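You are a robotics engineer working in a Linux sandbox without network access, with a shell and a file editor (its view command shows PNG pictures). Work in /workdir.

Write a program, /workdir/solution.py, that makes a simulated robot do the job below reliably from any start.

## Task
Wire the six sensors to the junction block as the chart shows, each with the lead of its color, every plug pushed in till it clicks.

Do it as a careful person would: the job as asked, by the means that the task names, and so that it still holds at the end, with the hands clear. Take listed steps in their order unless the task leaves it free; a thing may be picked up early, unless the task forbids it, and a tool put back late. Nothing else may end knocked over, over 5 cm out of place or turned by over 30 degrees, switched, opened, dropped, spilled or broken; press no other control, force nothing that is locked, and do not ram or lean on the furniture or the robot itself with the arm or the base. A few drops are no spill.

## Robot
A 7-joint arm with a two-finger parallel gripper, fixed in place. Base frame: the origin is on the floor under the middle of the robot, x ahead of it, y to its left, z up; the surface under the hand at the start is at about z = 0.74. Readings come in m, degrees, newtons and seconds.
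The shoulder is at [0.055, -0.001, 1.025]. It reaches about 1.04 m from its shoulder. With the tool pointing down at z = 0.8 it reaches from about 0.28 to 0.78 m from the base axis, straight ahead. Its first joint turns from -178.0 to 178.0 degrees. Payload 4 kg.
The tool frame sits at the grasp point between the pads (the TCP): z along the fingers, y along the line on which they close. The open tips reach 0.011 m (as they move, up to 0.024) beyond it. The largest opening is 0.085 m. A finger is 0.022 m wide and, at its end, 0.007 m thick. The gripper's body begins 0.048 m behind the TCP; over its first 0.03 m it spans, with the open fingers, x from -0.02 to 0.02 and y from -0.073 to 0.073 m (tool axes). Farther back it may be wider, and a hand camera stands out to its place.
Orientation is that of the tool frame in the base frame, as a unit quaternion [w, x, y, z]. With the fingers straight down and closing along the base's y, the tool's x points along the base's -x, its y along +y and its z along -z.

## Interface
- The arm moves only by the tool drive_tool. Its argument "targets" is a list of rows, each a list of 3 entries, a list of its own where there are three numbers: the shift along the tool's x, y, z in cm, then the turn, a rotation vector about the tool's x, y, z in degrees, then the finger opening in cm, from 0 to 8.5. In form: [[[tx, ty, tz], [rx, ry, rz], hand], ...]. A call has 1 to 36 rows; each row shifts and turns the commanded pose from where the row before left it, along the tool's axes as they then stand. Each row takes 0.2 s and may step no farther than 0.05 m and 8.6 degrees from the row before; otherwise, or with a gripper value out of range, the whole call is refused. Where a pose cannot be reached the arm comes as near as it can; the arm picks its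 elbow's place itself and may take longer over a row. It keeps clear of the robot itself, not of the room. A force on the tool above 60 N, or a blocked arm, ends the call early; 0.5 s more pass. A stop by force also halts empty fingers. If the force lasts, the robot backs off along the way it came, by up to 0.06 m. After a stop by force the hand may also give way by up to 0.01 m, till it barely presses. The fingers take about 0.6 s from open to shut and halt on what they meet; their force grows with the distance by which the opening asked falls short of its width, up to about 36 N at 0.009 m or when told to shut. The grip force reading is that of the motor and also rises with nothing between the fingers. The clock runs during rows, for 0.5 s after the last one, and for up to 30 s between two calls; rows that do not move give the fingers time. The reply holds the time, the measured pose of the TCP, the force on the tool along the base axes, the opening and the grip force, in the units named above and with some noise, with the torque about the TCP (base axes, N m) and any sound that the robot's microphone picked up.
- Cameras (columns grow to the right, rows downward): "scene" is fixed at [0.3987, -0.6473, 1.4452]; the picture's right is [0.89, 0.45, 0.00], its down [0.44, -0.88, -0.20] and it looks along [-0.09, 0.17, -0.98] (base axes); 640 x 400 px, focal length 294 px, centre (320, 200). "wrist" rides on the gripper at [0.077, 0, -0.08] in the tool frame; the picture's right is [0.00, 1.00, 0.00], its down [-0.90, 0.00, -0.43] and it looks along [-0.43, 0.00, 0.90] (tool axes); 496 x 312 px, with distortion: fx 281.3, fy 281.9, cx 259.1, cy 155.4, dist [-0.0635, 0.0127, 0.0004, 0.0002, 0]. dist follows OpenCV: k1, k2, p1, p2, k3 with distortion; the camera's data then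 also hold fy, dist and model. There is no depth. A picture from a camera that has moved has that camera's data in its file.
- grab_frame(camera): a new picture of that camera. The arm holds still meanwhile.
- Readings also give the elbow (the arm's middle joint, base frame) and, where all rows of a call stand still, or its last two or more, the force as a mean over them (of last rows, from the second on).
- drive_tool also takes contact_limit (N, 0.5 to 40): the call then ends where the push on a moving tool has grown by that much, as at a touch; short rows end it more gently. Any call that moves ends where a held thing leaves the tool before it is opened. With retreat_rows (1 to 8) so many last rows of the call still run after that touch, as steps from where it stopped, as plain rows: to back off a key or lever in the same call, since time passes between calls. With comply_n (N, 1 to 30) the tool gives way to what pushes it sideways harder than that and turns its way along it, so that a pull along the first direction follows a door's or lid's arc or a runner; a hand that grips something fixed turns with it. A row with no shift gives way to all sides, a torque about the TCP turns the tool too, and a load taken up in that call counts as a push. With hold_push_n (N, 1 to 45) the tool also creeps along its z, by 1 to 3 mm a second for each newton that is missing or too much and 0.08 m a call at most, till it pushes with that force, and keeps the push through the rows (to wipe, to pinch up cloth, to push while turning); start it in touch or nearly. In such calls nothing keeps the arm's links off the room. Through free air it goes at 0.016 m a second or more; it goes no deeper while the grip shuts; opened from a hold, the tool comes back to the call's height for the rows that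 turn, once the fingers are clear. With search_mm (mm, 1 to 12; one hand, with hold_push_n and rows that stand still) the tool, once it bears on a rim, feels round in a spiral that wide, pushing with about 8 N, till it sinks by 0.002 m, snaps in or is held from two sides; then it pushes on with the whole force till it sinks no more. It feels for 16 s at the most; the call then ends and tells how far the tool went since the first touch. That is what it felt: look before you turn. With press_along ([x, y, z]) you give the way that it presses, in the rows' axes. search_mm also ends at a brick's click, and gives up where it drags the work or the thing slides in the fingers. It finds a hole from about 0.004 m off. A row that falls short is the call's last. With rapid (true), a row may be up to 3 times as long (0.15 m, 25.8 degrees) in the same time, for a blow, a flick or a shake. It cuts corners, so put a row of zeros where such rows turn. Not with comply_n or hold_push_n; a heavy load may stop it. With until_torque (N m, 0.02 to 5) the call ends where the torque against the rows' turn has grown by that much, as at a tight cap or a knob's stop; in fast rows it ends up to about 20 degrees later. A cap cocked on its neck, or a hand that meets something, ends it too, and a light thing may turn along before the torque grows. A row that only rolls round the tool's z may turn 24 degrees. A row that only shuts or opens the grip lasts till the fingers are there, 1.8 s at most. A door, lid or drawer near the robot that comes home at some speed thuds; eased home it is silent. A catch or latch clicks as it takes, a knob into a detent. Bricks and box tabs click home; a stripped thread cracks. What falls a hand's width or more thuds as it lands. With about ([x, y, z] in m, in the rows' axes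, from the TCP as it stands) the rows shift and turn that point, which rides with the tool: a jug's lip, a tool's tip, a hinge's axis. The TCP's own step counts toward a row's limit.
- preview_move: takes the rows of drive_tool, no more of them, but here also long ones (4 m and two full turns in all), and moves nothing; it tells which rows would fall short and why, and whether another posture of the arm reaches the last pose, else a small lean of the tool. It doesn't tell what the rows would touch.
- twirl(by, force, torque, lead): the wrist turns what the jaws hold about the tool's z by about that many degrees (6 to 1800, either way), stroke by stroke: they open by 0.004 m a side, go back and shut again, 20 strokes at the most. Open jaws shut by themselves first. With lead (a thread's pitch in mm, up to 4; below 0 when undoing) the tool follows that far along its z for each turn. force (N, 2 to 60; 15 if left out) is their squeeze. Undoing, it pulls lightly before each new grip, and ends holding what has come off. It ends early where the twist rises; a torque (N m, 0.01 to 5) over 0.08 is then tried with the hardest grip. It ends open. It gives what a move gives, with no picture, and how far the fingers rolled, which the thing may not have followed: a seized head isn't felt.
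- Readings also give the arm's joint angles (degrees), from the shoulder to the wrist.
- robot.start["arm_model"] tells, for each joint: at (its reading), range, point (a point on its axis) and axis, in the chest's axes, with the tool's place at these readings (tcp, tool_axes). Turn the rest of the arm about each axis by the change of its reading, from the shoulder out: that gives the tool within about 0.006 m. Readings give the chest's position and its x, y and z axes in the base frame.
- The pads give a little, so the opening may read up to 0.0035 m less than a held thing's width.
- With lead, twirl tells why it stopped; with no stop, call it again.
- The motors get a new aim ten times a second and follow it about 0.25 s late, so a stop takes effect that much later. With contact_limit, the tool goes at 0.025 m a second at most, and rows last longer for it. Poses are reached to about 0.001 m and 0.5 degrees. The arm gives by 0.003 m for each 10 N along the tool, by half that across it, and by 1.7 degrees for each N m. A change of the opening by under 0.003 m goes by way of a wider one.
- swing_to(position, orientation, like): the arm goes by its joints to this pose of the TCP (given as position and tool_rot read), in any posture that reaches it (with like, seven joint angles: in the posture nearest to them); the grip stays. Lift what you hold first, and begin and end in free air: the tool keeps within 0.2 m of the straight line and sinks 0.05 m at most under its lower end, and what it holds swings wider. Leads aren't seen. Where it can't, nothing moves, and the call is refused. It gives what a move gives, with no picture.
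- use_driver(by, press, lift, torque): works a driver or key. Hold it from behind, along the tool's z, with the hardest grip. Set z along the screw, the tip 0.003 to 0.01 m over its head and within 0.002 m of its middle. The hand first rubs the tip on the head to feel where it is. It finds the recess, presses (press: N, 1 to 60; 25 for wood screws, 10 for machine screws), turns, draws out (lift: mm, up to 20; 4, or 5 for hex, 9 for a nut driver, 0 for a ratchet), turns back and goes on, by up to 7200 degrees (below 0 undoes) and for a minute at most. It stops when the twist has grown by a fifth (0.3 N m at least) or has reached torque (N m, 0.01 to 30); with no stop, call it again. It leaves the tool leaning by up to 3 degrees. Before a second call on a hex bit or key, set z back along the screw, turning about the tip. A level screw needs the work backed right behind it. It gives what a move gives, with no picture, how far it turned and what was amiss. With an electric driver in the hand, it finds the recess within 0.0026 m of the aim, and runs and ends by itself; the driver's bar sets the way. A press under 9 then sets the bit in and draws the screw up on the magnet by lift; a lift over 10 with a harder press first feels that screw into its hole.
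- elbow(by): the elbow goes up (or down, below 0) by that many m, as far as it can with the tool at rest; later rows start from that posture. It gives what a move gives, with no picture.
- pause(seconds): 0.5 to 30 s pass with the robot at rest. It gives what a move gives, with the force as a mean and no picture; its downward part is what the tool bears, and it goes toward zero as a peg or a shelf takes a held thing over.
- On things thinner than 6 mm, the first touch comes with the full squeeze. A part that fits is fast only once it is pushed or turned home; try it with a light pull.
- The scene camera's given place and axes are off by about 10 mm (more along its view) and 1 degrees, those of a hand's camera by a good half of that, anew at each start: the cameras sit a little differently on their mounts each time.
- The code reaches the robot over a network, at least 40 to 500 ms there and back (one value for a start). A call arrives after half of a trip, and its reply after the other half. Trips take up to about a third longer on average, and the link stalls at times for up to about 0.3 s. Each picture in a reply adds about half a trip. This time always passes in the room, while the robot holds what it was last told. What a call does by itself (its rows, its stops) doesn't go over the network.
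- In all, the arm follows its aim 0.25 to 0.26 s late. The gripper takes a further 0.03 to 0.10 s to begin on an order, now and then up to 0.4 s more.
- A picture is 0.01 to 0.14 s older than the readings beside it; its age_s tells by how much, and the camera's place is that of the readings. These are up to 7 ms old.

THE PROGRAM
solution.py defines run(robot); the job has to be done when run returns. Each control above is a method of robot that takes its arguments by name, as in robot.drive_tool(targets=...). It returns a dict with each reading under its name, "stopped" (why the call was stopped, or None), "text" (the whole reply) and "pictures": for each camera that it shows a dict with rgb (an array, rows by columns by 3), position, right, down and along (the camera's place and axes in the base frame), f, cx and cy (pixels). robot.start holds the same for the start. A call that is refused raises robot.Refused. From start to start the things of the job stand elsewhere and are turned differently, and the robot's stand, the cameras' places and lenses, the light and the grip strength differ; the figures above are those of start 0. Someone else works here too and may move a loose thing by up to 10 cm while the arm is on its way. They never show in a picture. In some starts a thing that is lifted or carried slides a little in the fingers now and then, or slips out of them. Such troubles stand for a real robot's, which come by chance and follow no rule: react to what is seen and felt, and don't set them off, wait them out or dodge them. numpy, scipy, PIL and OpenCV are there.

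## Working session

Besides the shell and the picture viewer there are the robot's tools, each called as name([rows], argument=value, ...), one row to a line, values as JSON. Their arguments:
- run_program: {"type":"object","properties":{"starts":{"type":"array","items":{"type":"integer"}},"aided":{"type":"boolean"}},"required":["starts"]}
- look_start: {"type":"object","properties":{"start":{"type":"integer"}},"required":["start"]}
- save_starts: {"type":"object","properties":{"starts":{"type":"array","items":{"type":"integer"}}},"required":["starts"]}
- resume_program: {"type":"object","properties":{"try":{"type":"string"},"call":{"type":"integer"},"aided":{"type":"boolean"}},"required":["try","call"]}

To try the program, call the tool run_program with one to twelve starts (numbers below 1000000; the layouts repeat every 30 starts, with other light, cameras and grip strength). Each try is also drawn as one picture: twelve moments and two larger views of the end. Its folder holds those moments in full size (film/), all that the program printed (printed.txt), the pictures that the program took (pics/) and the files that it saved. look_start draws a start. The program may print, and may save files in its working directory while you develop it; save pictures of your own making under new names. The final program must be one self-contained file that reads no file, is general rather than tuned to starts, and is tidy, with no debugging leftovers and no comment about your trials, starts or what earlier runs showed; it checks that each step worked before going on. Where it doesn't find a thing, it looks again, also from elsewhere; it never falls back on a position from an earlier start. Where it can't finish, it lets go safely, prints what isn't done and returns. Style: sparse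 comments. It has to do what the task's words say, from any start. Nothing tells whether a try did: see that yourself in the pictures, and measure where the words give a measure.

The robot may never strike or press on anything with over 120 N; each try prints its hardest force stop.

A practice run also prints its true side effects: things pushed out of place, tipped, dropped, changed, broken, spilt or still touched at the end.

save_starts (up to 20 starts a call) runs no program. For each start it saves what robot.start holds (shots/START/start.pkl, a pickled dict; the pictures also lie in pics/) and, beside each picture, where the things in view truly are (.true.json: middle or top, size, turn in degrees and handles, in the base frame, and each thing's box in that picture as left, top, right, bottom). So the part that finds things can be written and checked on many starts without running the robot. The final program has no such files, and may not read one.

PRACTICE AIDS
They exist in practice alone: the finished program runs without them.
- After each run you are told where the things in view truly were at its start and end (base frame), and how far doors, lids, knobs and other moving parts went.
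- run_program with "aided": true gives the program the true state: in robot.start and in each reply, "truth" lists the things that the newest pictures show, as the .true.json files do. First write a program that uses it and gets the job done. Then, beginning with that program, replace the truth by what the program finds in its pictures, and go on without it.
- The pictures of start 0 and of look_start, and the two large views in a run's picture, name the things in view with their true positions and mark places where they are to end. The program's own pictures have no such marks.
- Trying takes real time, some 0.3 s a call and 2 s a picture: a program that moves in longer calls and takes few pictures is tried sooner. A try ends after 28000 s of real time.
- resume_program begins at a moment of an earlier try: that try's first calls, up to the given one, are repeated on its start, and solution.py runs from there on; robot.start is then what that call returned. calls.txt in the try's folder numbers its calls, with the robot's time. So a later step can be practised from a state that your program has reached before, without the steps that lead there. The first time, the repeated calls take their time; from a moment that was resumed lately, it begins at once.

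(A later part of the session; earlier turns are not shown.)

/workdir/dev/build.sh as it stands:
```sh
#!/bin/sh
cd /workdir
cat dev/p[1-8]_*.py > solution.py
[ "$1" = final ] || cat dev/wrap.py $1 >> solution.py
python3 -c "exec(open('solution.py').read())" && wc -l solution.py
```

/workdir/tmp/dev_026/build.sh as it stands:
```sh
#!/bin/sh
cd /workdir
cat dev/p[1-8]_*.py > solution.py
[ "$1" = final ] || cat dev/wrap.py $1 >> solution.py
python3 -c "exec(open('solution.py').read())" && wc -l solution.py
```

```bash
cd /workdir; cat dev/p8_job.py
```

```text
# --------------------------------------------------------------------- job

TRIES = 10         # for each lead
SPAN = 0.34        # how far apart a lead's plugs may be put
HANGING = 0.55     # the height at which a lead hangs free
OVER_RAIL = 0.05   # and how much more it needs to clear the rail
SIDES = {SENSORS: -1, BLOCK: 1}
STATIONS = {-1: [(-0.4, 0.15), (-0.4, -0.05)], 0: [(0, -0.03)], 1: [(0.4, -0.05), (0.4, 0.15)]}
EVERYWHERE = [*STATIONS[-1], *STATIONS[0], *STATIONS[1]]


class Job(Hand):
    def __init__(self, robot):
        super().__init__(robot)
        self.wiring = {}
        self.failures = dict.fromkeys(COLOURS, 0)
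        self.missed = {colour: [] for colour in COLOURS}   # places where a plug could not be taken

    # ---- getting to know the bench

    def find_rail(self):
        best = (0.0, None)
        for z, side in product((1.24, 1.3), (0, -40, 40, -75, 75)):
            if self.arm.swing(0.46 * heading(rad(side)) + z * UP, tool_axes(rad(side), rad(25))):
                best = max(best, rail_in(self.look([])), key=lambda found: found[0])
            if best[0] > 0.62:
                break
        if best[0] < 0.5:
            raise Trouble("the sensors and the block are not in sight")
        return best[1]

    def view_chart(self, attempt=0):
        """Finds where the chart stands, and gives its lines if they can be read."""
        bench = self.bench
        u, distance = ((0, 0.45), (0.08, 0.38), (-0.08, 0.38), (0, 0.55))[attempt % 4]
        view = self.look_at(bench.place(u, 0.2, 0.13), distance, bench.yaw, (60, 50, 70), [])
        chart = view and chart_in(view, bench.origin, bench.yaw)
        if chart:
            bench.chart = chart
            return read_chart(view, chart)
        return None

    def measure_rows(self, attempt):
        rows, views = list(self.bench.rows.values()), []
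        for k, row in enumerate(rows):
            view = self.look_at(row.centre, 0.24 + 0.02 * attempt, row.yaw)
            if view:
                views.append(view)
                yaws, lifts = row.yaw + rad(np.arange(-6, 7, 1.5)), np.linspace(-0.024, 0.024, 5)
                score, found = match_tops(view, [(row.kind, 0)], row.centre, yaws, lifts, (0.36, 0.2), 0.002)
                rows[k] = found[0] if score > 0.6 else row
        for k, side in ((1, 1), (0, 1), (0, -1), (1, -1)):
            point = rows[k].sockets.mean(0)
            views.append(self.look_at(point, 0.2 + 0.01 * attempt, bearing(point) + side * rad(152 - 8 * attempt), (-15, -5, -25)))
        return survey([view for view in views if view], rows)

    def prepare(self):
        self.rise(TABLE_Z + 0.42)
        for attempt in range(3):
            self.bench = None
            self.bench = Bench(self.find_rail(), None)
            self.view_chart(attempt)
            measured = self.measure_rows(attempt)
            self.rise(TABLE_Z + 0.42)
            if measured:
                break
        else:
            raise Trouble("the sockets could not be measured")
        self.bench, self.mount = Bench(measured[0], self.bench.chart), measured[1]
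        for attempt in range(8):
            self.wiring = self.view_chart(attempt) or {}
            if self.wiring:
                return
        raise Trouble("the chart could not be read")

    def unfinished(self):
        return [colour for colour in self.wiring if len(self.bench.ends_done(colour)) < 2]

    def scan(self, places, distance=0.42):
        views = [self.look_at(self.bench.place(u, v), distance) for u, v in places]
        self.bench.record([view for view in views if view], self.unfinished())

    def side_of(self, point):
        return 1 if self.bench.local(point)[0] > 0 else -1

    # ---- planning

    def socket(self, colour, kind):
        row = self.bench.rows[kind]
        return row.sockets[self.wiring[colour][kind == BLOCK]], row.inward

    def offset(self, colour, kind):
        """How far the lead's socket in this row is from the middle of the rail."""
        return abs(self.bench.local(self.socket(colour, kind)[0])[0])

    def row_costs(self, plug):
        """A lead's free end stays clear of the rail if its first socket is an outer one, on the side to which it curls."""
        twins = [other.centre - plug.centre for other in self.bench.loose
                 if other.colour == plug.colour and 0.015 < np.linalg.norm(other.centre - plug.centre) < 0.3]
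        curl = -np.sign(twins[0] @ plug.aside) if twins else 0
        return {kind: 70 * max(0.0, 0.15 - self.offset(plug.colour, kind)) + 1.75 * (1 - curl * side)
                + 1.0 * (side != self.side_of(plug.centre)) for kind, side in SIDES.items()}

    def row_for(self, plug):
        done = self.bench.ends_done(plug.colour)
        return min((kind for kind in SIDES if kind not in done), key=self.row_costs(plug).get)

    def anchor(self, colour):
        """Where the cable leaves the lead's seated plug, if it has one."""
        done = self.bench.ends_done(colour)
        return self.bench.seated[colour, done[0]].at([-0.03, 0, 0]) if done else None

    def before(self, held, kind, gap, height=0.0):
        """The tool pose with the held plug's tip this far before its socket."""
        socket, inward = self.socket(held.colour, kind)
        return tool_for(held, socket - (PLUG_TIP + gap) * inward + height * UP, inward)

    def fits(self, held, kind, margin=0.004):
        home, hover = self.before(held, kind, SEATED - PLUG_TIP), self.before(held, kind, 0.03, 0.07)
        return held.axis[0] > 0.7 and self.room([home], 0.024)[0] > margin and self.reaches(*home) and self.reaches(*hover)

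    def plan(self, plug, styles=STYLES):
        """The cheapest grasp of a plug, or None; it gets more wary with each miss at that place."""
        solids = self.obstacles() + [other.solid() for other in self.bench.loose if other is not plug]
        misses = sum(np.linalg.norm(plug.centre - place) < 0.015 for place in self.missed[plug.colour])
        begun = bool(self.bench.ends_done(plug.colour))
        floor = TABLE_Z + (CABLE + 0.0005 if plug.crowded and misses else 0.0015)
        best = None
        for style in styles if misses < 3 - begun else ():
            if best and style[0] >= best.cost:
                break
            grasp = Grasp(plug, style, floor)
            room = self.room(grasp.sweep(), grasp.opening, solids).min() - 0.002 * misses
            if room > 0.001 and grasp.depth < 0.027 and self.reaches(grasp.p, grasp.R) and self.reaches(grasp.above, grasp.R):
                grasp.direct = self.fits(in_hand(plug, grasp.p, grasp.R), self.row_for(plug))
                grasp.cost += 200 * max(0.0, 0.006 - room) + 2.5 * (not grasp.direct) + 2 * misses
                if (grasp.direct or not begun) and (not best or grasp.cost < best.cost):
                    best = grasp
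        return best

    def landing(self, colour, kind):
        """Where the free end can best come down while the other goes to this row, and how cramped it is there."""
        bench, side, first = self.bench, SIDES[kind], self.offset(colour, kind)
        clutter = bench.clutter(colour)
        best_u, best_v = ((0.41, -0.02), (0.45, -0.04), (0.42, 0.02))[self.failures[colour] % 3]
        options = []
        for u, v in product(np.arange(0.38, 0.525, 0.01), np.arange(-0.06, 0.041, 0.01)):
            rest = min(u, first + 0.28)
            trail = [(u, v + 0.03), (u, v), (rest, v - 0.01), (0.8 * rest + 0.2 * first, v - 0.08)]
            cramped = bench.read(clutter, np.array([bench.place(side * a, b) for a, b in trail])).mean()
            options.append((cramped + 0.25 * np.hypot(u - best_u, v - best_v) + 0.4 * (u - rest), side * u, v))
        cost, u, v = min(options)
        return bench.place(u, v), cost

    def urgency(self, colour):
        """Leads go first that lie where the wiring will run, or that could be pushed off the table."""
        u, v = self.bench.extent(colour).T
        return 3 * ramp(np.sum((abs(u) < 0.3) & (v < 0.06)), 50, 300) + 2 * self.bench.peril(colour)

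    def choose(self, colours):
        """The grasp that promises least trouble, or None."""
        options = []
        for colour in colours:
            covered = self.bench.covered_by(colour, [other for other in self.unfinished() if other != colour])
            for plug in self.bench.loose:
                grasp = plug.colour == colour and self.plan(plug)
                if grasp:
                    cost = grasp.cost + 1.5 * plug.crowded + 4 * plug.covered + 1.5 * min(covered, 3) + 1.5 * self.failures[colour]
                    if not self.bench.ends_done(colour):
                        kind = self.row_for(plug)
                        cost += self.row_costs(plug)[kind] + 25 * self.landing(colour, kind)[1] - self.urgency(colour)
                    options.append((cost, grasp))
        return min(options, key=lambda option: option[0])[1] if options else None

    # ---- moving leads

    def hang(self, foot, lean):
        """Lifts the held lead till it hangs free above a place, or beside it if the lead catches."""
        arm, bench = self.arm, self.bench
        u, v, _ = bench.local(foot)
        self.carry([(arm.position + 0.05 * UP, arm.axes)])
        for du, dv in ((0, 0), (0, -0.08), (0.08, -0.04), (-0.08, -0.04)):
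            top = bench.place(u + du, v + dv, HANGING + OVER_RAIL * (abs(u + du) < 0.34))
            with suppress(Trouble):
                return self.carry([(bench.place(u + du, v + dv, 0.24), arm.axes), (top, tool_axes(bearing(top), lean / 2 + rad(35)))])
            if not self.holds():
                break
        raise Trouble("the lead caught or slipped")

    def lay(self, kind, lean):
        """Sets the hanging lead's free end on the table and draws the rest toward the robot; gives that place."""
        bench, side = self.bench, SIDES[kind]
        spot, _ = self.landing(self.held.colour, kind)
        (u, v, _), (here, _, _) = bench.local(np.array([spot, self.arm.position])) * [side, 1, 1]

        def pose(u, v, height, yaw=25, tilt=lean / 2 + rad(30)):
            return bench.place(side * u, v, height), tool_axes(bench.yaw + side * rad(yaw), tilt)

        if here < 0.34:
            self.carry([pose(max(here, -0.36), 0, HANGING + OVER_RAIL)], guarded=False)
            self.carry([pose(way, 0, HANGING + OVER_RAIL) for way in (0, 0.37) if way > here], guarded=False)
        self.carry([pose(u, v + 0.035, HANGING)], guarded=False)
        self.carry([pose(u, v + 0.035, 0.48), pose(u - 0.085, v - 0.07, 0.32),
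                    pose(self.offset(self.held.colour, kind) + 0.02, -0.11, 0.18, 12, lean)], guarded=False)
        return spot

    def cross_over(self, anchor):
        """Brings the held end of a half-wired lead above its other end."""
        arm, bench = self.arm, self.bench
        u, v, _ = bench.local(arm.position)
        R = tool_axes(bench.yaw, np.arcsin(np.clip(arm.axes[2, 0], 0, 0.6)))
        first = bench.local(anchor)[0]
        self.carry([(arm.position + 0.06 * UP, arm.axes),
                    (bench.place(0.75 * u + 0.25 * first, -0.1 if v < 0.03 else 0.6 * v, 0.18), arm.axes),
                    (bench.place(first, -0.1, 0.22), R)])

    def set_down(self):
        """Lays the held plug on a clear spot nearby, where it can be taken well; gives that spot."""
        arm, anchor = self.arm, self.anchor(self.held.colour)
        points, cost = self.bench.spots(self.held.colour)
        way = np.linalg.norm((points - arm.position)[:, :2], axis=1)
        cost += 0.4 * way + 2 * np.maximum(0.06 - way, 0) + 2 * np.maximum(np.linalg.norm(points[:, :2], axis=1) - 0.74, 0)
        if anchor is not None:
            cost += 10 * (np.linalg.norm(points - anchor, axis=1) > SPAN)
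        facing = bearing(arm.axes @ self.held.axis)
        for k in np.argsort(cost)[:120:3]:
            for yaw in sorted(bearing(points[k]) + rad(np.array([0, 30, -30, 60, -60])), key=lambda yaw: abs(wrap(yaw - facing))):
                p, R = tool_for(self.held, points[k] + (PLUG_HALF + 0.001) * UP, heading(yaw))
                for level in (p[2] + 0.05, p[2] + 0.16) if self.free(p, R) and self.reaches(p + 0.1 * UP, R) else ():
                    stops = [(arm.position + max(0.0, level - arm.position[2]) * UP, arm.axes), (p + (level - p[2]) * UP, R)]
                    if self.room(route(stops), arm.width).min() > 0.01:
                        self.carry(stops + [(p + 0.02 * UP, R)])
                        arm.shift(p - arm.position, step=0.004, contact_limit=4)
                        self.release()
                        return points[k]
        raise Trouble("no place to lay the plug")

    def grip_cable(self, colour):
        """Grips a loose lead far from its plugs, where it lies by itself."""
        bench = self.bench
        points = bench.origin + bench.extent(colour) @ [bench.along, bench.inward]
        cost = 3 * bench.read(bench.clutter(colour), points) + np.random.default_rng(self.failures[colour]).uniform(0, 0.05, len(points))
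        for plug in bench.loose:
            cost -= (plug.colour == colour) * np.minimum(np.linalg.norm(points - plug.centre, axis=1), 0.22)
        self.arm.opening = ASTRIDE
        for k in np.argsort(cost)[:1500:5]:
            around = points[np.linalg.norm(points - points[k], axis=1) < 0.016]
            middle = around.mean(0)
            spread, axes = np.linalg.eigh(np.cov((around - middle)[:, :2].T, bias=True))
            beside = bench.read(bench.layers["table"], middle + 0.014 * np.outer((-1, 1), [*axes[:, 0], 0]))
            if spread[0] > 0.0025 ** 2 or spread[1] < 0.007 ** 2 or beside.min() < 0.5:
                continue
            outward = axes[:, 1] * np.sign(axes[:, 1] @ middle[:2])
            for tilt, way in product(rad(np.array([0, 15, 30])), (1, -1)):
                R = tool_axes(bearing(way * outward), way * tilt)
                p = np.array([*middle[:2], TABLE_Z + 0.001 + 0.011 * np.sin(tilt)]) - FINGER_TIP * R[:, 2]
                if self.free(p, R, 0.004) and self.free(p - 0.07 * R[:, 2], R, 0.004):
                    return self.close_on(p, R, -R[:, 2], (0.001, 0.009))
        raise Trouble("the lead offers no hold")

    def lay_out(self, colour):
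        """Lifts a loose lead by its cable and lays it on a clear strip, its plugs away from the robot."""
        arm, bench = self.arm, self.bench
        self.grip_cable(colour)
        side, clutter = self.side_of(arm.position), bench.clutter(colour)
        strips = [np.linspace(bench.place(side * u, v + 0.04), bench.place(side * u, v - 0.2), 9)
                  for u, v in product(np.arange(0.38, 0.5, 0.02), (0.08, 0.11, 0.14))]
        strip = min(strips, key=lambda strip: bench.read(clutter, strip).mean() + 0.1 * abs(side * bench.local(strip[0])[0] - 0.43))
        R = tool_axes(bench.yaw + side * rad(60))
        self.carry([(arm.position + 0.05 * UP, arm.axes), (arm.position + 0.42 * UP, arm.axes)])
        self.carry([(strip[1] + 0.42 * UP, R), (strip[1] + 0.3 * UP, R)], guarded=False)
        self.carry([(strip[-3] + 0.13 * UP, R), (strip[-1] + 0.035 * UP, R)])
        self.release()

    # ---- plugging in

    def line_up(self, kind):
        """Brings the held plug before its socket, looking till it is found where it is thought to be."""
        for _ in range(3):
            tip = self.held.at([PLUG_TIP, 0, 0])
            self.carry([self.before(self.held, kind, 0.025, 0.02)])
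            self.refit_held()
            if not self.fits(self.held, kind, -0.002):
                raise Trouble("the plug has turned in the fingers")
            if np.linalg.norm(self.held.at([PLUG_TIP, 0, 0]) - tip) < 0.003:
                break
        self.carry([self.before(self.held, kind, 0.012)])
        self.arm.settle(*self.before(self.held, kind, 0.004))

    def push_home(self, kind):
        arm = self.arm
        inward = self.bench.rows[kind].inward
        home, _ = self.before(self.held, kind, SEATED - PLUG_TIP)
        along = (arm.axes.T @ inward).tolist()
        arm.sounds.clear()
        arm.drive([], rest=3, hold_push_n=24, search_mm=6, press_along=along)
        if not arm.clicked() and (home - arm.position) @ inward < 0.008:
            arm.drive([], rest=8, hold_push_n=30, press_along=along)
        arm.drive([], rest=2)

    def stays(self, kind):
        """Whether the held plug holds in its socket against a light pull."""
        arm, inward, pushed = self.arm, self.bench.rows[kind].inward, self.arm.position
        if self.holds():
            arm.shift(-0.01 * inward, step=0.0007, contact_limit=5 + max(0.0, -arm.force @ inward))
        return self.holds() and (pushed - arm.position) @ inward < 0.003

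    def seat(self, kind, regripped=False):
        """Pushes the held plug in and lets go if it stays; one that stays without a click is pushed once more."""
        colour = self.held.colour
        socket, inward = self.socket(colour, kind)
        self.push_home(kind)
        if not self.stays(kind):
            self.arm.shift(-0.025 * inward, step=0.003, contact_limit=20)
            return False
        self.bench.seated[colour, kind] = Plug(colour, socket - SEATED * inward, inward)
        self.release()
        return self.arm.clicked() or regripped or self.reseat(colour, kind)

    def take_seated(self, colour, kind):
        plug = self.bench.seated[colour, kind]
        try:
            self.take(Grasp(plug.moved(along=-0.001), STYLES[0], TABLE_Z))
        except Empty:
            del self.bench.seated[colour, kind]
            raise
        del self.bench.seated[colour, kind]
        self.held = self.held.moved(along=0.001)

    def reseat(self, colour, kind):
        """Takes a fresh, square hold of a plug in its socket and pushes again."""
        self.take_seated(colour, kind)
        return self.seat(kind, regripped=True)

    def plug_in(self, kind):
        self.carry([self.before(self.held, kind, 0.05, 0.13), self.before(self.held, kind, 0.03, 0.07)])
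        for _ in range(3):
            self.line_up(kind)
            if self.seat(kind):
                return
        raise Trouble("the plug did not go in")

    def pick_up(self, grasp):
        """Looks at the plug again and takes it; gives the grasp used."""
        bench = self.bench
        if bench.chart.solid().distance(grasp.p) < 0.12:
            self.view_chart()
        colour, place = grasp.plug.colour, grasp.plug.centre
        try:
            for _ in range(3):
                expected, plug = grasp.plug, self.sight(grasp)
                grasp = self.plan(plug, [grasp.style]) or self.plan(plug)
                if not grasp:
                    break
                if np.linalg.norm(plug.centre - expected.centre) < 0.02:
                    self.take(grasp)
                    return grasp
            raise Trouble("the plug is hemmed in")
        except Trouble:
            self.missed[colour].append(place)
            raise

    def wire(self, grasp):
        """Takes a plug and seats it, or lays it where it can be taken better."""
        bench, colour = self.bench, grasp.plug.colour
        grasp = self.pick_up(grasp)
        side, kind, anchor = self.side_of(grasp.plug.centre), self.row_for(grasp.plug), self.anchor(colour)
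        bench.loose = [other for other in bench.loose if other.colour != colour]
        places = STATIONS[side]
        if not grasp.direct:
            return self.scan([bench.local(self.set_down())[:2], *places])
        if anchor is None:
            self.hang(grasp.plug.at([-0.06, 0, 0]), grasp.style[2])
            places = (SIDES[kind] != side) * places + [bench.local(self.lay(kind, grasp.style[2]))[:2]]
        else:
            self.cross_over(anchor)
        self.plug_in(kind)
        self.scan(places)

    def start_over(self, colour):
        """Pulls a half-wired lead out again and lays its free end anew."""
        bench, kind = self.bench, self.bench.ends_done(colour)[0]
        self.take_seated(colour, kind)
        self.arm.shift(-0.03 * bench.rows[kind].inward, step=0.002, contact_limit=20)
        bench.loose = [other for other in bench.loose if other.colour != colour]
        self.missed[colour] = []
        try:
            self.hang(bench.place(SIDES[kind] * 0.3, -0.14), 0.0)
            spot = self.lay(kind, 0.0)
        finally:
            if self.holds():
                self.plug_in(kind)
        self.scan([bench.local(spot)[:2]])

    def let_go(self):
        """Leaves whatever is held on the table and lifts the hand."""
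        arm = self.arm
        if self.holds():
            with suppress(Trouble):
                self.set_down()
        if arm.opening == 0:
            if arm.width > 0.001:
                arm.shift((TABLE_Z + 0.03 - arm.position[2]) * UP, step=0.005, contact_limit=5)
            self.release()
        self.rise(TABLE_Z + 0.2)

    def search(self, colour):
        """Looks again, closer and wherever the lead shows, till a plug of it can be grasped."""
        bench, done = self.bench, self.bench.ends_done(colour)
        if done:
            self.scan([(SIDES[done[0]] * 0.36, -0.02)], 0.3)
            self.scan(STATIONS[SIDES[done[0]]])
            return self.choose([colour])
        self.scan(EVERYWHERE)
        places = [*product((-0.5, -0.3, -0.1, 0.1, 0.3, 0.5), (-0.1, 0.1)), *product((-0.5, -0.3, 0.3, 0.5), (0.3,))]
        shown = bench.extent(colour)
        for place in places:
            grasp = self.choose([colour])
            if grasp:
                return grasp
            if not len(shown) or np.linalg.norm(shown - place, axis=1).min() < 0.12:
                self.scan([place], 0.3)
        return self.choose([colour])

    def advance(self):
        """Does the next step; tells whether any was left."""
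        colours = [colour for colour in self.unfinished() if self.failures[colour] < TRIES]
        colours = [colour for colour in colours if self.bench.ends_done(colour)] or colours
        if not colours:
            return False
        grasp = self.choose(colours)
        colour = grasp.plug.colour if grasp else min(colours, key=self.failures.get)
        try:
            grasp = grasp or self.search(colour)
            self.failures[colour] += not (grasp and grasp.direct)
            if grasp:
                self.wire(grasp)
            elif self.bench.ends_done(colour):
                self.start_over(colour)
            else:
                self.lay_out(colour)
                self.scan(STATIONS[self.side_of(self.arm.position)])
        except Trouble:
            self.failures[colour] += 1
            self.let_go()
            self.scan(EVERYWHERE)
        return True

    # ---- checking

    def doubtful(self):
        """The seated plugs that don't look it from either of two views."""
        bench, doubts = self.bench, []
        for kind, row in bench.rows.items():
            plugs = {key: plug for key, plug in bench.seated.items() if key[1] == kind}
            for distance, skew in ((0.22, 0), (0.27, 0.5)):
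                view = plugs and self.look_at(row.sockets.mean(0) - SEATED * row.inward, distance, row.yaw + skew, solids=bench.fixtures())
                for key, plug in list(plugs.items()) if view else []:
                    seen = fit_plug(plug, [view], dict(along=0.002, aside=0.001, yaw=0.03))
                    if seen.body > 0.55 and np.linalg.norm(seen.centre - plug.centre) < 0.002:
                        del plugs[key]
            doubts += plugs
        return doubts

    def work(self):
        self.prepare()
        for _ in range(3):
            self.scan(EVERYWHERE)
            while self.advance():
                pass
            for colour, kind in self.doubtful():
                try:
                    self.reseat(colour, kind) or self.plug_in(kind)
                except Trouble:
                    self.let_go()
            if all(self.failures[colour] >= TRIES for colour in self.unfinished()):
                break


def run(robot):
    job = Job(robot)
    try:
        job.work()
    except (Trouble, robot.Refused) as trouble:
        print("Stopped:", trouble)
    job.let_go()
    job.rise()
    left = job.unfinished() if job.wiring else COLOURS
    print("Not wired: the " + ", ".join(left) + " lead" if left else "All six sensors are wired.")
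```

```bash
cd /workdir; cat dev/p7_hand.py
```

```text
# -------------------------------------------------------------------- hand

ASTRIDE = 0.026     # opening on the way to a plug
HELD_AT = 0.0185    # a plug's axis beyond the TCP
CABLE = 0.006
ALOFT = TABLE_Z + 0.33
STYLES = sorted((abs(tilt) / 30 + (tilt < 0) / 2 + abs(roll) / 9 + (opening < ASTRIDE) / 2 + (flip < 0),
                 flip, rad(tilt), rad(roll), opening)
                for flip, tilt, roll, opening in product((1, -1), range(-30, 41, 10), (0, -9, 9, -16, 16), (ASTRIDE, 0.021)))


class Grasp:
    """The open hand astride a plug, its tips no lower than floor."""

    def __init__(self, plug, style, floor):
        self.plug, self.style = plug, style
        self.cost, flip, tilt, roll, self.opening = style
        x, z = flip * plug.axis, -plug.above
        self.R = R = np.column_stack([x, np.cross(z, x), z]) @ turn([roll, 0, 0]) @ turn([0, tilt, 0])
        self.up = unit(UP - R[2, 1] * R[:, 1])
        p = plug.centre - HELD_AT * R[:, 2]
        lowest = min((p + finger(self.opening, side)[0] @ R.T)[:, 2].min() for side in (-1, 1))
        self.p = p + self.up * max(0.0, floor - lowest) / self.up[2]
        self.above = self.p - 0.09 * R[:, 2]
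        self.depth = (plug.centre - self.p) @ R[:, 2]
        self.direct = False

    def sweep(self):
        ways = [-s * self.R[:, 2] for s in (0, 0.015, 0.03, 0.05, 0.09)] + [s * self.up for s in (0.02, 0.05, 0.1)]
        return [(self.p + way, self.R) for way in ways]


def in_hand(plug, p, R):
    """The plug in the tool's axes once the pads have squared it up."""
    return Plug(plug.colour, (plug.centre - p) @ R * [1, 0, 1], plug.axis @ R * [1, 0, 1], -UP)


def tool_for(held, centre, axis):
    """The tool pose that puts the held plug there, level."""
    goal = Plug(held.colour, centre, axis)
    R = np.column_stack([goal.axis, goal.aside, goal.above]) @ np.array([held.axis, held.aside, held.above])
    return centre - R @ held.centre, R


class Hand:
    """Moves about the bench, looks, and takes and lays down plugs."""

    def __init__(self, robot):
        self.robot, self.arm = robot, Arm(robot)
        self.kinematics = self.arm.kinematics
        self.mount = np.zeros(6)
        self.bench = None
        self.held = None

    def obstacles(self):
        return self.bench.solids() if self.bench else []

    def room(self, poses, opening, solids=None):
        """For each pose, how far the hand is from the solids."""
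        middles, radii = hand_balls(opening)
        points = np.array([p + middles @ R.T for p, R in poses])
        gaps = [(solid.distance(points) - radii).min(1) for solid in (self.obstacles() if solids is None else solids)]
        return np.min(gaps + [np.ones(len(poses))], 0)

    def reaches(self, p, R):
        q = self.kinematics.solve(p, R)
        return q is not None and all(solid.distance(self.kinematics.forearm(q)).min() > 0.065 for solid in self.obstacles())

    def free(self, p, R, margin=0.015):
        return self.room([(p, R)], self.arm.opening)[0] > margin and self.reaches(p, R)

    def way_to(self, p, R):
        """Poses that lead to a pose, over whatever stands between."""
        near, opening = self.kinematics.near, max(self.arm.opening, self.arm.width)
        ends = [(self.arm.position, self.arm.axes), (p, R)]
        needed = min(0.03, *self.room(ends, opening)) - 0.003
        lowest = TABLE_Z + (0.18 if np.linalg.norm((p - ends[0][0])[:2]) > 0.13 else 0.09)
        for level in np.arange(lowest, TABLE_Z + 0.46, 0.06):
            raised = [near(q + (level - q[2]) * UP, axes) for q, axes in ends if q[2] < level]
            poses = route([ends[0], *raised, ends[1]])
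            if self.room(poses, opening).min() >= needed:
                return [near(*pose) for pose in poses[:-1]] + [(p, R)]
        raise Trouble("no free way")

    def swing_over(self, p, R):
        """Goes by the joints, which also sets the elbow right, if that way is free."""
        q = self.kinematics.solve(p, R)
        if q is None:
            return False
        poses = [self.kinematics.forward(between)[:2] for between in np.linspace(self.arm.joints, q, 16)]
        return self.room(poses, 0.085).min() > 0.03 and min(at[2] for at, _ in poses) > TABLE_Z + 0.2 and self.arm.swing(p, R)

    def travel(self, p, R):
        arm, kinematics = self.arm, self.kinematics
        if not kinematics.stable(arm.joints) or not kinematics.stable(kinematics.solve(p, R)) and p[2] > ALOFT - 0.06:
            self.rise(ALOFT - 0.05)
            over = (p, R) if p[2] > ALOFT - 0.06 else kinematics.near(p + (ALOFT - 0.05 - p[2]) * UP, R)
            if self.swing_over(*over) and arm.miss(p, R)[0] < 0.005:
                return
        if not arm.follow(self.way_to(p, R)) or arm.miss(p, R)[0] > 0.01:
            raise Trouble("the arm did not get there")

    def rise(self, level=ALOFT):
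        arm = self.arm
        if arm.position[2] < level - 0.01:
            poses = route([(arm.position, arm.axes), (arm.position + (level - arm.position[2]) * UP, arm.axes)])
            arm.follow([self.kinematics.near(*pose) for pose in poses])

    def carry(self, stops, guarded=True):
        """Takes what is held through the stops; if guarded, slowly and halting at a pull."""
        arm, near = self.arm, self.kinematics.near
        poses = [near(*pose) for pose in route([(arm.position, arm.axes)] + [near(*stop) for stop in stops])]
        if not (arm.follow(poses, step=0.02, swivel=5.0, contact_limit=6) if guarded else arm.glide(poses, 0.014)):
            raise Trouble("the lead caught or slipped")

    def look(self, solids=None):
        self.arm.drive([], rest=1 if abs(self.arm.width - self.arm.opening) < 0.005 or self.held else 3)
        picture = self.robot.grab_frame(camera="wrist")["pictures"]["wrist"]
        view = View(picture, self.arm.position, self.mount, self.arm.width)
        view.sort_colours(self.obstacles() if solids is None else solids)
        return view

    def look_at(self, point, distance, yaw=None, tilts=(25, 35, 15, 45, 55), solids=None):
        self.arm.opening = 0.085
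        for farther, tilt in product((0, 0.08, 0.16), tilts):
            pose = pose_to_see(point, bearing(point) if yaw is None else yaw, rad(tilt), distance + farther)
            if self.free(*pose):
                try:
                    self.travel(*pose)
                    return self.look(solids)
                except Trouble:
                    self.rise()
        return None

    def sight(self, grasp):
        """The plug as two close views show it, the second from straight above the grasp."""
        expected, R = grasp.plug, grasp.R
        self.arm.opening = grasp.opening
        aside = unit(R[:, 1] * [1, 1, 0])
        shifts = [s * aside + h * UP for s, h in product((0.1, -0.1), (0.03, 0.08))] + [0.05 * UP - 0.07 * R[:, 0], 0.1 * UP]
        stands = [next((grasp.above + shift for shift in shifts if self.free(grasp.above + shift, R)), grasp.above), grasp.above]
        views, plugs = [], []
        for stand in stands:
            self.travel(stand, R)
            views.append(self.look())
            seen = plugs_in(views[-1], expected.colour, expected.centre, 0.16, expected.centre[2])
            plugs.append(min((plug for plug in seen if plug.axis @ expected.axis > 0.8),
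                             key=lambda plug: np.linalg.norm(plug.centre - expected.centre), default=None))
        self.bench.loose.remove(expected)
        if plugs[1] is None:
            raise Trouble("the plug is not where it was")
        plug = plugs[0] and locate(*plugs, views) or plugs[1]
        self.bench.note([plug.inspect(views[1])] + [other for other in seen if other is not plugs[1]])
        return plug

    def close_on(self, p, R, way, widths):
        """Comes down against `way` onto a pose and grips a thing of such a width; gives the pose it gripped in."""
        arm = self.arm
        opening = arm.opening
        if arm.miss(p + 0.09 * way, R)[0] > 0.015:
            self.travel(p + 0.07 * way, R)
        arm.settle(p + 0.03 * way, R, 0.001)
        if arm.shift(p - arm.position, step=0.004, contact_limit=6):
            arm.settle(p, R, 0.0007, tries=1)
        elif np.linalg.norm(arm.position - p) < CABLE + 0.001:
            arm.shift(0.0015 * way)
        else:
            arm.shift(0.08 * way)
            raise Trouble("something is in the fingers' way")
        for _ in range(2):
            pose = arm.position, arm.axes
            arm.grip(0.0)
            if widths[0] < arm.width < widths[1]:
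                return pose
            too_wide = arm.width > widths[0]
            arm.grip(opening)
            if not too_wide:
                break
            arm.shift(0.005 * way)   # above a cable that lies alongside
        arm.shift(0.08 * way)
        raise Trouble("the fingers caught too much") if too_wide else Empty("the fingers missed")

    def take(self, grasp):
        self.arm.opening = grasp.opening
        self.held = in_hand(grasp.plug, *self.close_on(grasp.p, grasp.R, -grasp.R[:, 2], (0.012, 0.0175)))

    def holds(self):
        return self.held is not None and self.arm.width > 0.011

    def release(self, opening=0.024):
        self.held = None
        self.arm.grip(opening)
        self.rise(self.arm.position[2] + 0.1)

    def refit_held(self):
        """Looks at the plug in the fingers, in case it has slid."""
        arm, colour = self.arm, self.held.colour
        view = self.look(self.bench.fixtures())
        view.clear[colour] *= colour != "white"   # its body lies in the hand's shadow
        view.maps[colour] = ramp(view.maps[colour], 0.05, 0.4) * view.clear[colour]
        expected = self.held.carried(arm.position, arm.axes)
        steps = dict(along=0.002, aside=0.001, above=0.001, yaw=0.03, pitch=0.08)
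        leeway = dict(along=0.004, aside=0.001, above=0.001, yaw=0.02, pitch=0.05)
        for along in (0, -0.008, 0.008):
            plug = fit_plug(expected.moved(along=along), [view], steps, leeway)
            if plug.nose > 0.6:
                break
        if not self.holds() or plug.nose < 0.6:
            raise Trouble("the plug does not sit well in the fingers")
        local = plug.carried(-arm.position @ arm.axes, arm.axes.T)
        self.held = Plug(plug.colour, local.centre, local.axis, -UP)
```

```bash
cd /workdir; cat dev/p1_base.py dev/p6_bench.py dev/wrap.py
```

```text
"""Wires six sensors to a junction block as the chart behind them shows."""
from contextlib import suppress
from itertools import combinations, product

import cv2
import numpy as np
from scipy import ndimage
from scipy.optimize import least_squares, linear_sum_assignment, minimize
from scipy.spatial import ConvexHull, cKDTree
from scipy.spatial.transform import Rotation, Slerp

UP = np.array([0.0, 0.0, 1.0])
rad = np.radians


class Trouble(Exception):
    """A step that did not work."""


class Empty(Trouble):
    """The fingers closed on nothing."""


# ---------------------------------------------------------------- geometry

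def unit(v):
    v = np.asarray(v, float)
    return v / np.linalg.norm(v)


def heading(yaw):
    return np.array([np.cos(yaw), np.sin(yaw), 0.0])


def bearing(v):
    return float(np.arctan2(v[1], v[0]))


def wrap(angle):
    return (angle + np.pi) % (2 * np.pi) - np.pi


def turn(rotvec):
    return cv2.Rodrigues(np.asarray(rotvec, float))[0]


def rotvec(matrix):
    return Rotation.from_matrix(matrix).as_rotvec()


def tool_axes(yaw, tilt=0.0):
    """Fingers down and leaning by tilt toward yaw, the camera on that side."""
    z = np.sin(tilt) * heading(yaw) - np.cos(tilt) * UP
    x = np.cos(tilt) * heading(yaw) + np.sin(tilt) * UP
    return np.column_stack([x, np.cross(z, x), z])


def box(origin, across, along, xs, ys, zs):
    return np.array([origin + x * across + y * along + z * UP for x, y, z in product(xs, ys, zs)])


class Solid:
    """A convex thing to keep clear of; `looks` names the tints it may be mistaken for."""

    def __init__(self, corners, looks=()):
        self.corners, self.looks = corners, looks
        self.planes = ConvexHull(corners).equations

    def distance(self, points):
        return (points @ self.planes[:, :3].T + self.planes[:, 3]).max(-1)


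def climb(score, steps):
    """The offsets from zero at which score is highest, and its value there."""
    steps = np.array(steps, float)
    x = np.zeros(len(steps))
    for size in (1.0, 0.4):
        simplex = x + size * np.vstack([np.zeros(len(x)), np.eye(len(x))])
        result = minimize(lambda y: -score(y * steps), x, method="Nelder-Mead",
                          options=dict(initial_simplex=simplex, xatol=0.04, fatol=np.inf, maxfev=60 * len(x)))
        x = result.x
    return x * steps, -result.fun


# --------------------------------------------------------------------- arm

FINGER_TIP = 0.0243   # beyond the TCP, when nearly shut
TABLE_Z = 0.74


def finger(opening, side):
    """Four corners at each of five cross-sections of a finger, from its tip back, in tool axes."""
    gap, back = opening / 2, 0.0133 * (opening / 0.085) ** 3
    sections = [(0.011, gap, gap + 0.0075, FINGER_TIP - back), (0.012, gap, gap + 0.013, 0.013 - back),
                (0.014, gap, gap + 0.016, -0.005 - back), (0.02, gap - 0.005, gap + 0.033, -0.027 - back),
                (0.02, 0.0, 0.066 + 0.15 * gap, -0.068 - back)]
    return np.array([[(a * x, side * y, z) for a in (-1, 1) for y in (inner, outer)] for x, inner, outer, z in sections])


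def hand_balls(opening):
    """Middles (tool axes) and radii of balls that cover the fingers, the cameras and the wrist."""
    ends = np.array([finger(opening, side) for side in (-1, 1)])
    cuts = np.concatenate([ends[:, :-1] * s + ends[:, 1:] * (1 - s) for s in np.linspace(0, 1, 5)])
    rim = [np.outer((a, 1 - a), (b, 1 - b)).ravel() for a, b in product(np.linspace(0, 1, 5), (0, 0.5, 1)) if a % 1 * (b % 1) == 0]
    fingers = (np.array(rim) @ cuts).reshape(-1, 3)
    rest = np.array([(0, 0, -z, 0.043) for z in np.arange(0.1, 0.32, 0.035)]
                    + [(0.05, 0, -0.1, 0.022), (0.085, 0, -0.093, 0.026), (-0.055, 0, -0.13, 0.025),
                       (0.06, -0.03, -0.18, 0.028), (0.06, 0.03, -0.18, 0.028)])
    return np.vstack([fingers, rest[:, :3]]), np.concatenate([np.zeros(len(fingers)), rest[:, 3]])


def cylindrical(p, R):
    """A pose as bearing, radius, height, yaw against the bearing, and lean."""
    side = bearing(p)
    R = turn(-side * UP) @ R
    hinge = np.cross(-UP, R[:, 2])
    lean = hinge * np.arccos(np.clip(-R[2, 2], -1, 1)) / max(np.linalg.norm(hinge), 1e-9)
    return np.array([side, np.hypot(p[0], p[1]), p[2], bearing(turn(-lean) @ R[:, 0]), lean[0], lean[1]])


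def route(stops):
    """Poses from stop to stop that go round the robot and keep the last joint off its limit."""
    poses = []
    for start, goal in zip(stops, stops[1:]):
        a, b = cylindrical(*start), cylindrical(*goal)
        n = int(max(np.linalg.norm(goal[0] - start[0]) / 0.035, np.abs(b - a)[3:].max() / 0.11)) + 1
        for side, r, z, yaw, *lean in np.linspace(a, b, n + 1)[1:]:
            poses.append((r * heading(side) + z * UP, turn(side * UP) @ turn([*lean, 0]) @ tool_axes(yaw)))
    return poses


class Kinematics:
    def __init__(self, start):
        model = start["arm_model"]
        chest = np.array(start["chest position"])
        frame = np.array(start["chest axes"]).T
        self.at = rad(model["at"])
        self.low, self.high = rad(model["range"]).T
        self.points = np.array(model["point"]) @ frame.T + chest
        self.axes = np.array([unit(frame @ a) for a in model["axis"]])
        self.tcp = frame @ model["tcp"] + chest
        self.tool = Rotation.from_matrix(frame @ np.array(model["tool_axes"]).T).as_matrix()

    def forward(self, q):
        R, t = np.eye(3), np.zeros(3)
        points, axes = [], []
        for point, axis, angle in zip(self.points, self.axes, q - self.at):
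            points.append(R @ point + t)
            axes.append(R @ axis)
            R = R @ turn(axis * angle)
            t = points[-1] - R @ point
        p = R @ self.tcp + t
        axes = np.array(axes)
        return p, R @ self.tool, np.hstack([np.cross(axes, p - np.array(points)), axes]).T, points

    def solve(self, p, R, margin=rad(4)):
        """Joint angles with the elbow up that reach the pose, or None."""
        side = bearing(p - 0.3 * R[:, 2])
        q = np.array([side, 0.7, 0.0, 1.5, 0.0, 0.6, wrap(bearing(R[:, 1]) + np.pi / 2 - side)])
        low, high = self.low + margin, self.high - margin
        low[3] = max(low[3], rad(18))
        weights = np.array([1.0, 1.0, 0.3, 1.0, 0.5, 1.0, 1.0])
        for _ in range(60):
            at, axes, J, _ = self.forward(q)
            error = np.concatenate([p - at, 0.3 * rotvec(R @ axes.T)])
            if np.linalg.norm(error) < 5e-4:
                return q
            J[3:] *= 0.3
            free = weights.copy()
            for _ in range(2):
                step = free * (J.T @ np.linalg.solve((J * free) @ J.T + 1e-4 * np.eye(6), error))
                free[((q <= low) & (step < 0)) | ((q >= high) & (step > 0))] = 0
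            q = np.clip(q + step * min(1.0, 0.4 / max(np.abs(step).max(), 1e-9)), low, high)
        return None

    def forearm(self, q):
        points = self.forward(q)[3]
        return np.linspace(points[3], points[5], 8)

    @staticmethod
    def stable(q):
        """Whether the elbow is up and ahead of the shoulder; rows keep such a posture."""
        return q is not None and q[1] > rad(7) and abs(q[2]) < rad(75)

    def near(self, p, R):
        """The pose itself or else one close to it that a stable posture reaches."""
        outward = heading(bearing(p))
        shifts = (0, -0.05, -0.1, -0.15) + (0.05, 0.1) * bool(p[2] > TABLE_Z + 0.3)
        for lean, shift in sorted(product(range(-60, 61, 10), shifts), key=lambda x: abs(x[0]) + 500 * abs(x[1])):
            pose = p + shift * outward, turn(rad(lean) * np.cross(outward, UP)) @ R
            if self.stable(self.solve(*pose)):
                return pose
        return p, R


class Arm:
    """Drives the tool to poses in the base frame."""

    def __init__(self, robot):
        self.robot = robot
        self.kinematics = Kinematics(robot.start)
        self.sounds = []
        self.read(robot.start)
        self.opening = min(0.085, self.width)

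    def read(self, reply):
        self.reply = reply
        self.position = np.array(reply["position"], float)
        w, x, y, z = reply["tool_rot"]
        self.axes = Rotation.from_quat([x, y, z, w]).as_matrix()
        self.force = np.array(reply.get("mean force", reply["contact_force"]), float)
        self.width, self.joints = reply["width"], rad(reply["joint angles"])
        if reply.get("heard"):
            self.sounds.append(str(reply["heard"]))
        return reply

    def clicked(self):
        return any("snap" in sound or "click" in sound for sound in self.sounds)

    def drive(self, rows, rest=0, **options):
        """Runs rows of (shift, turn); tells whether all of them ran."""
        rows = [[(100 * np.asarray(shift)).tolist(), np.degrees(spin).tolist(), 100 * self.opening]
                for shift, spin in list(rows) + [(np.zeros(3), np.zeros(3))] * rest]
        for i in range(0, len(rows), 36):
            reply = self.read(self.robot.drive_tool(targets=rows[i:i + 36], **options))
            if reply["stopped"] or "out of reach" in reply["text"]:
                return False
        return True

    def follow(self, poses, step=0.04, swivel=8.0, **options):
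        rows, p0, R0 = [], self.position, self.axes
        for p, R in poses:
            spin = rotvec(R0.T @ R)
            n = int(max(np.linalg.norm(p - p0) / step, np.degrees(np.linalg.norm(spin)) / swivel)) + 1
            rows += [((R0 @ turn(spin * i / n)).T @ (p - p0) / n, spin / n) for i in range(n)]
            p0, R0 = p, R
        return self.drive(rows, **options)

    def glide(self, poses, step):
        """Follows the poses with soft starts and stops, so that what hangs from the hand doesn't swing."""
        places, axes = zip((self.position, self.axes), *poses)
        turns = Rotation.from_matrix(np.array(axes))
        rows = np.maximum(np.linalg.norm(np.diff(places, axis=0), axis=1) / step, (turns[:-1].inv() * turns[1:]).magnitude() / rad(5))
        marks = np.cumsum([0, *(rows + 1e-6)])
        calls = int(marks[-1] / 29) + 1
        progress = np.cumsum(np.tile(np.convolve(np.ones(int(marks[-1] / calls) + 1), np.ones(6)), calls))
        for times in np.split(progress / progress[-1] * marks[-1], calls):
            between = np.column_stack([np.interp(times, marks, x) for x in np.transpose(places)])
            if not self.follow(zip(between, Slerp(marks, turns)(times).as_matrix())):
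                return False
        return True

    def move(self, p, R=None, **options):
        return self.follow([(p, self.axes if R is None else R)], **options)

    def shift(self, by, step=0.04, **options):
        n = int(np.linalg.norm(by) / step) + 1
        return self.drive([(self.axes.T @ by / n, np.zeros(3))] * n, **options)

    def miss(self, p, R):
        return np.linalg.norm(p - self.position), np.degrees(np.linalg.norm(rotvec(R @ self.axes.T)))

    def settle(self, p, R, within=0.0005, tries=4):
        """Corrects the pose till the readings agree with it."""
        for _ in range(tries):
            off, askew = self.miss(p, R)
            if off < within and askew < 0.5:
                break
            self.move(p, R if askew > 0.4 else self.axes, step=0.02, rest=1)
        off, askew = self.miss(p, R)
        return off < 0.003 and askew < 2

    def grip(self, opening):
        self.opening = opening
        self.drive([], rest=2)

    def swing(self, p, R):
        q = self.kinematics.solve(p, R)
        if q is None:
            return False
        x, y, z, w = Rotation.from_matrix(R).as_quat().tolist()
        try:
            self.read(self.robot.swing_to(position=p.tolist(), orientation=[w, x, y, z], like=np.degrees(q).tolist()))
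        except self.robot.Refused:
            return False
        return self.miss(p, R)[0] < 0.01


# ------------------------------------------------------------------- bench

class Bench:
    """What is known of the workplace; u goes along the rail to the right, v inward from the sockets."""

    CELL, SIZE = 0.00125, (1.6, 1.0)
    SIDE, FRONT = 0.6, -0.19   # the table's edges; colours beyond them are floor markings

    def __init__(self, rows, chart):
        self.rows, self.chart = {row.kind: row for row in rows}, chart
        self.origin = np.array([*np.mean([row.sockets for row in rows], (0, 1))[:2], TABLE_Z])
        self.along = unit((rows[1].centre - rows[0].centre) * [1, 1, 0])
        self.inward = np.cross(UP, self.along)
        self.yaw = bearing(self.inward)
        self.seated = {}   # (colour, row's kind): plug
        self.loose = []
        self.cells = grid(self.place(0, 0.1, 0.004), self.along, self.inward, self.SIZE, self.CELL)
        self.layers = {name: np.zeros(self.cells.shape[:2], np.float32) for name in (*COLOURS, "table")}
        self.trust = np.zeros(self.cells.shape[:2], np.float32)

    def place(self, u, v, height=0.0):
        return self.origin + u * self.along + v * self.inward + height * UP

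    def local(self, points):
        return (points - self.origin) @ np.array([self.along, self.inward, UP]).T

    def fixtures(self):
        return [solid for row in self.rows.values() for solid in row.solids()] + ([self.chart.solid()] if self.chart else [])

    def solids(self):
        return self.fixtures() + [plug.solid() for plug in self.seated.values()]

    def ends_done(self, colour):
        return [kind for kind in self.rows if (colour, kind) in self.seated]

    def record(self, views, colours):
        """Enters views from above in the map and in the list of loose plugs."""
        self.trust -= 1
        found = []
        for view in views:
            rays = self.cells - view.position
            trust = 1 - 0.9 * rays[..., 2] / np.linalg.norm(rays, axis=2)
            better = (trust > self.trust) & (view.sample(view.clear["table"], self.cells) > 0.99)
            self.trust[better] = trust[better]
            for name, layer in self.layers.items():
                layer[better] = view.sample(view.maps[name], self.cells)[better]
            below, size = view.on_level(view.centre, TABLE_Z), 2.2 * (view.position[2] - TABLE_Z)
            for plug in (plug for colour in colours for plug in plugs_in(view, colour, below, size)):
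                u, v, _ = self.local(plug.centre)
                if abs(u) < 0.7 and self.FRONT < v < 0.55:
                    found.append((np.linalg.norm(plug.centre - view.position), plug.inspect(view)))
        for colour in COLOURS:
            self.layers[colour][:round((self.FRONT - 0.1 + self.SIZE[1] / 2) / self.CELL)] = 0
        self.loose = [plug for plug in self.loose if plug.colour in colours
                      and not any(view.shows(plug.at([(-0.025, 0, 0), (0.04, 0, 0)])) for view in views)]
        self.note([plug for _, plug in sorted(found, key=lambda item: item[0])])

    def note(self, plugs):
        """Adds loose plugs; of those in one place, the first counts."""
        known, self.loose = self.loose, []
        for plug in plugs + known:
            if all(np.linalg.norm(plug.centre - other.centre) > 0.012 for other in self.loose):
                self.loose.append(plug)

    def read(self, image, points):
        cells = (self.local(points)[..., :2] - [0, 0.1] + np.array(self.SIZE) / 2) / self.CELL
        return ndimage.map_coordinates(image, [cells[..., 1], cells[..., 0]], order=1)

    def pieces(self, colour):
        """The cells of each stretch of a lead that shows on the table."""
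        labels, count = ndimage.label(self.layers[colour] > 0.25, np.ones((3, 3)))
        pieces = []
        for k, window in enumerate(ndimage.find_objects(labels), 1):
            cells = np.argwhere(labels[window] == k) + [window[0].start, window[1].start]
            if 30 < len(cells) < 5000 and self.layers[colour][tuple(cells.T)].max() > 0.75:
                ring = np.clip(cells[::4, None] + [(-8, 0), (8, 0), (0, -8), (0, 8)], 0, np.array(labels.shape) - 1)
                if self.layers["table"][ring[..., 0], ring[..., 1]].mean() > 0.2:
                    pieces.append(cells)
        return pieces

    def covered_by(self, colour, others):
        """How often other leads cross over this one."""
        above = ndimage.maximum_filter(sum((self.layers[other] for other in others), 0 * self.trust), 3)
        count = 0
        for a, b in combinations(self.pieces(colour), 2):
            gaps, nearest = cKDTree(a).query(b)
            line = np.linspace(a[nearest[gaps.argmin()]], b[gaps.argmin()], 9)[2:-2]
            count += gaps.min() * self.CELL < 0.035 and ndimage.map_coordinates(above, line.T, order=1).mean() > 0.3
        return count

    def extent(self, colour):
        """u and v of what shows of a lead."""
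        return self.local(self.cells[tuple(np.vstack(self.pieces(colour) + [np.zeros((0, 2), int)]).T)])[:, :2]

    def peril(self, colour):
        """From 0 to 1, how near a lead lies to a side of the table."""
        return ramp(abs(self.extent(colour)[:, 0]).max(initial=0), self.SIDE - 0.12, self.SIDE - 0.03)

    def clutter(self, colour):
        """A map of how near other leads and the table's edges are once this lead is lifted."""
        own = ndimage.maximum_filter(self.layers[colour], 7)
        others = [other for other in COLOURS if other != colour]
        bare = np.clip(self.layers["table"] + own + sum(self.layers[other] for other in others), 0, 1)
        leads = sum(ramp(self.layers[other], 0.3, 0.7) * float(1 + 2.5 * self.peril(other)) for other in others)
        return cv2.GaussianBlur(leads, (0, 0), 23) + 3 * cv2.GaussianBlur(ndimage.minimum_filter(1 - bare, 13), (0, 0), 28)

    def spots(self, colour):
        """Places on the table, and how little room each offers."""
        points = grid(self.place(0, 0), self.along, self.inward, (1.08, 0.4), 0.02).reshape(-1, 3)
        room = np.min([solid.distance(points + 0.03 * UP) for solid in self.solids()], 0)
        forward = np.maximum(-0.06 - self.local(points)[:, 1], 0)
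        return points, self.read(self.clutter(colour), points) + 4 * np.maximum(0.09 - room, 0) + 2 * forward


# ======== development logging
import pickle, time, functools, traceback
LOG = dict(views=[], lines=[], maps=[])
def _say(job, *a):
    line = '%6.1f ' % job.arm.reply.get('time_s', 0) + ' '.join(str(x) for x in a)
    LOG['lines'].append(line)
def _L(job, p): return job.bench.local(np.asarray(p)).round(3).tolist()
def _P(job, p): return '%s%s y%d p%d b%.2f n%.2f%s%s' % (p.colour, _L(job, p.centre), np.degrees(wrap(bearing(p.axis) - job.bench.yaw)), np.degrees(np.arcsin(p.axis[2])), p.body, p.nose, ' crowded' * bool(p.crowded), ' covered' * bool(p.covered))
def _H(h): return 'c%s pitch%.1f yaw%.1f' % ((h.centre * 1000).round(1).tolist(), np.degrees(np.arcsin(h.axis[2])), np.degrees(np.arcsin(h.axis[1])))
def _G(job, g): return '%s flip%d tilt%d roll%d op%.3f cost%.1f %s' % (_P(job, g.plug), g.style[1], round(np.degrees(g.style[2])), round(np.degrees(g.style[3])), g.opening, g.cost, 'direct' if g.direct else 'INDIRECT')
EVENTS = []
def _hook(cls, name, before=None, after=None):
    f = getattr(cls, name)
    @functools.wraps(f)
    def g(self, *a, **k):
        if before: before(self, *a, **k)
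        try:
            r = f(self, *a, **k)
        except Trouble as t:
            if not hasattr(t, 'said'):
                t.said = 1
                _say(self, '!! TROUBLE in', name, t, '|', self.arm.reply.get('stopped'), '| w', self.arm.width, _L(self, self.arm.position) if self.bench else '', self.arm.reply['text'][-150:] if 'reach' in self.arm.reply['text'] else '')
                EVENTS.append('%d:%s:%s' % (self.arm.reply.get('time_s', 0), name, t))
            raise
        if after: after(self, r, *a, **k)
        return r
    setattr(cls, name, g)
_grab = Hand.look
def _look(self, solids=None):
    import inspect
    v = _grab(self, solids)
    tag = '/'.join(f.function for f in inspect.stack()[1:5] if f.function not in ('g', '<listcomp>', 'look_at'))
    LOG['views'].append((tag, self.arm.reply['time_s'], dict(rgb=cv2.imencode('.jpg', v.rgb, [1, 97, cv2.IMWRITE_JPEG_SAMPLING_FACTOR, cv2.IMWRITE_JPEG_SAMPLING_FACTOR_444])[1], **{k: x for k, x in v.__dict__.items() if k not in ('maps', 'clear', 'rgb')}),
                         self.held and self.held.__dict__, list(self.bench.seated) if self.bench else []))
    _say(self, '   view', len(LOG['views']) - 1, tag, np.degrees(self.arm.joints).round().astype(int).tolist())
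    return v
Hand.look = _look
_hook(Job, 'prepare', after=lambda s, r: (_say(s, 'prepared', s.wiring, s.mount.round(4)), LOG.update(mount=s.mount, rows=[r.values for r in s.bench.rows.values()], chart=(s.bench.chart.foot, s.bench.chart.yaw), wiring=s.wiring)))
_hook(Job, 'measure_rows', after=lambda s, r, a: r or EVENTS.append('survey failed'))
_hook(Job, 'scan', after=lambda s, r, *a: _say(s, 'scan', '; '.join(_P(s, p) for p in s.bench.loose)))
_hook(Job, 'wire', before=lambda s, g: _say(s, 'WIRE', _G(s, g), s.bench.ends_done(g.plug.colour)))
_hook(Job, 'sight', after=lambda s, r, g: _say(s, ' sight', _P(s, r)))
_hook(Job, 'take', before=lambda s, g: _say(s, ' take', _G(s, g)), after=lambda s, r, g: _say(s, ' took', s.arm.width, _H(s.held), 'off', ((s.arm.position - g.p) * 1000).round(1)))
_hook(Job, 'lay', after=lambda s, r, *a: _say(s, ' laid', _L(s, r)))
_hook(Job, 'start_over', before=lambda s, c: (_say(s, 'START OVER', c), EVENTS.append('%d:over %s' % (s.arm.reply['time_s'], c))))
_hook(Job, 'refit_held', after=lambda s, r: _say(s, ' refit', _H(s.held), s.arm.width))
def _pushed(s, r, kind):
    r = s.arm.clicked()
    _say(s, ' pushed', r, s.arm.sounds, 'off', (1000 * (s.bench.local(s.arm.position) - s.bench.local(s.before(s.held, kind, SEATED - PLUG_TIP)[0]))).round(1))
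    if not r or not s.arm.sounds: EVENTS.append('%d:push %s %s' % (s.arm.reply['time_s'], r, s.arm.sounds))
_hook(Job, 'push_home', after=_pushed)
_hook(Job, 'stays', after=lambda s, r, k: r or _say(s, ' did not stay'))
_hook(Job, 'reseat', before=lambda s, *a: (_say(s, 'RESEAT', a), EVENTS.append('%d:reseat' % s.arm.reply['time_s'])))
_hook(Job, 'set_down', after=lambda s, r, *a: (_say(s, ' set down', _L(s, r)), EVENTS.append('%d:setdown' % s.arm.reply['time_s'])))
_hook(Job, 'search', before=lambda s, c: (_say(s, 'SEARCH', c), EVENTS.append('%d:search %s' % (s.arm.reply['time_s'], c))))
_hook(Job, 'lay_out', before=lambda s, c: (_say(s, 'DRAG', c), EVENTS.append('%d:drag %s' % (s.arm.reply['time_s'], c))))
_hook(Job, 'doubtful', after=lambda s, r: (_say(s, 'doubtful', r), r and EVENTS.append('doubt %s' % r)))
for _n in ('travel', 'carry', 'plug_in', 'close_on', 'way_to', 'grip_cable', 'line_up', 'pick_up'): _hook(Job, _n)
class Abort(Exception): pass
LIMITS = [2000, 8]
_drive = Arm.drive
def _drv(self, rows, rest=0, **o):
    if self.reply.get('time_s', 0) > LIMITS[0] or sum(e.count(':') > 1 for e in EVENTS) > LIMITS[1]: raise Abort()
    r = _drive(self, rows, rest, **o)
    if not r or 'hold_push_n' in o or self.reply.get('heard'):
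        LOG['lines'].append('%6.1f      drive %s stop=%s heard=%s F=%s w=%s j=%s %s' % (self.reply['time_s'], {k: round(float(v)) for k, v in o.items() if k != 'press_along'}, str(self.reply['stopped'])[11:45], self.reply.get('heard'), self.force.tolist(), self.width, self.reply['joint angles'] if not r and not o else '', self.reply.get('the tool went since the first touch', '')))
    return r
Arm.drive = _drv
_run = run
def run(robot):
    t0 = time.process_time()
    try:
        _run(robot)
    except Abort:
        print('ABORTED')
    except Exception:
        print(traceback.format_exc()[-900:])
    print('cpu %.0f views %d' % (time.process_time() - t0, len(LOG['views'])), LOG['lines'][-1][:7], EVENTS)
    open('log.txt', 'w').write('\n'.join(LOG['lines']))
    pickle.dump(LOG, open('log.pkl', 'wb'))
```

```bash
cd /workdir; dev/build.sh
```

```text
1765 solution.py
```

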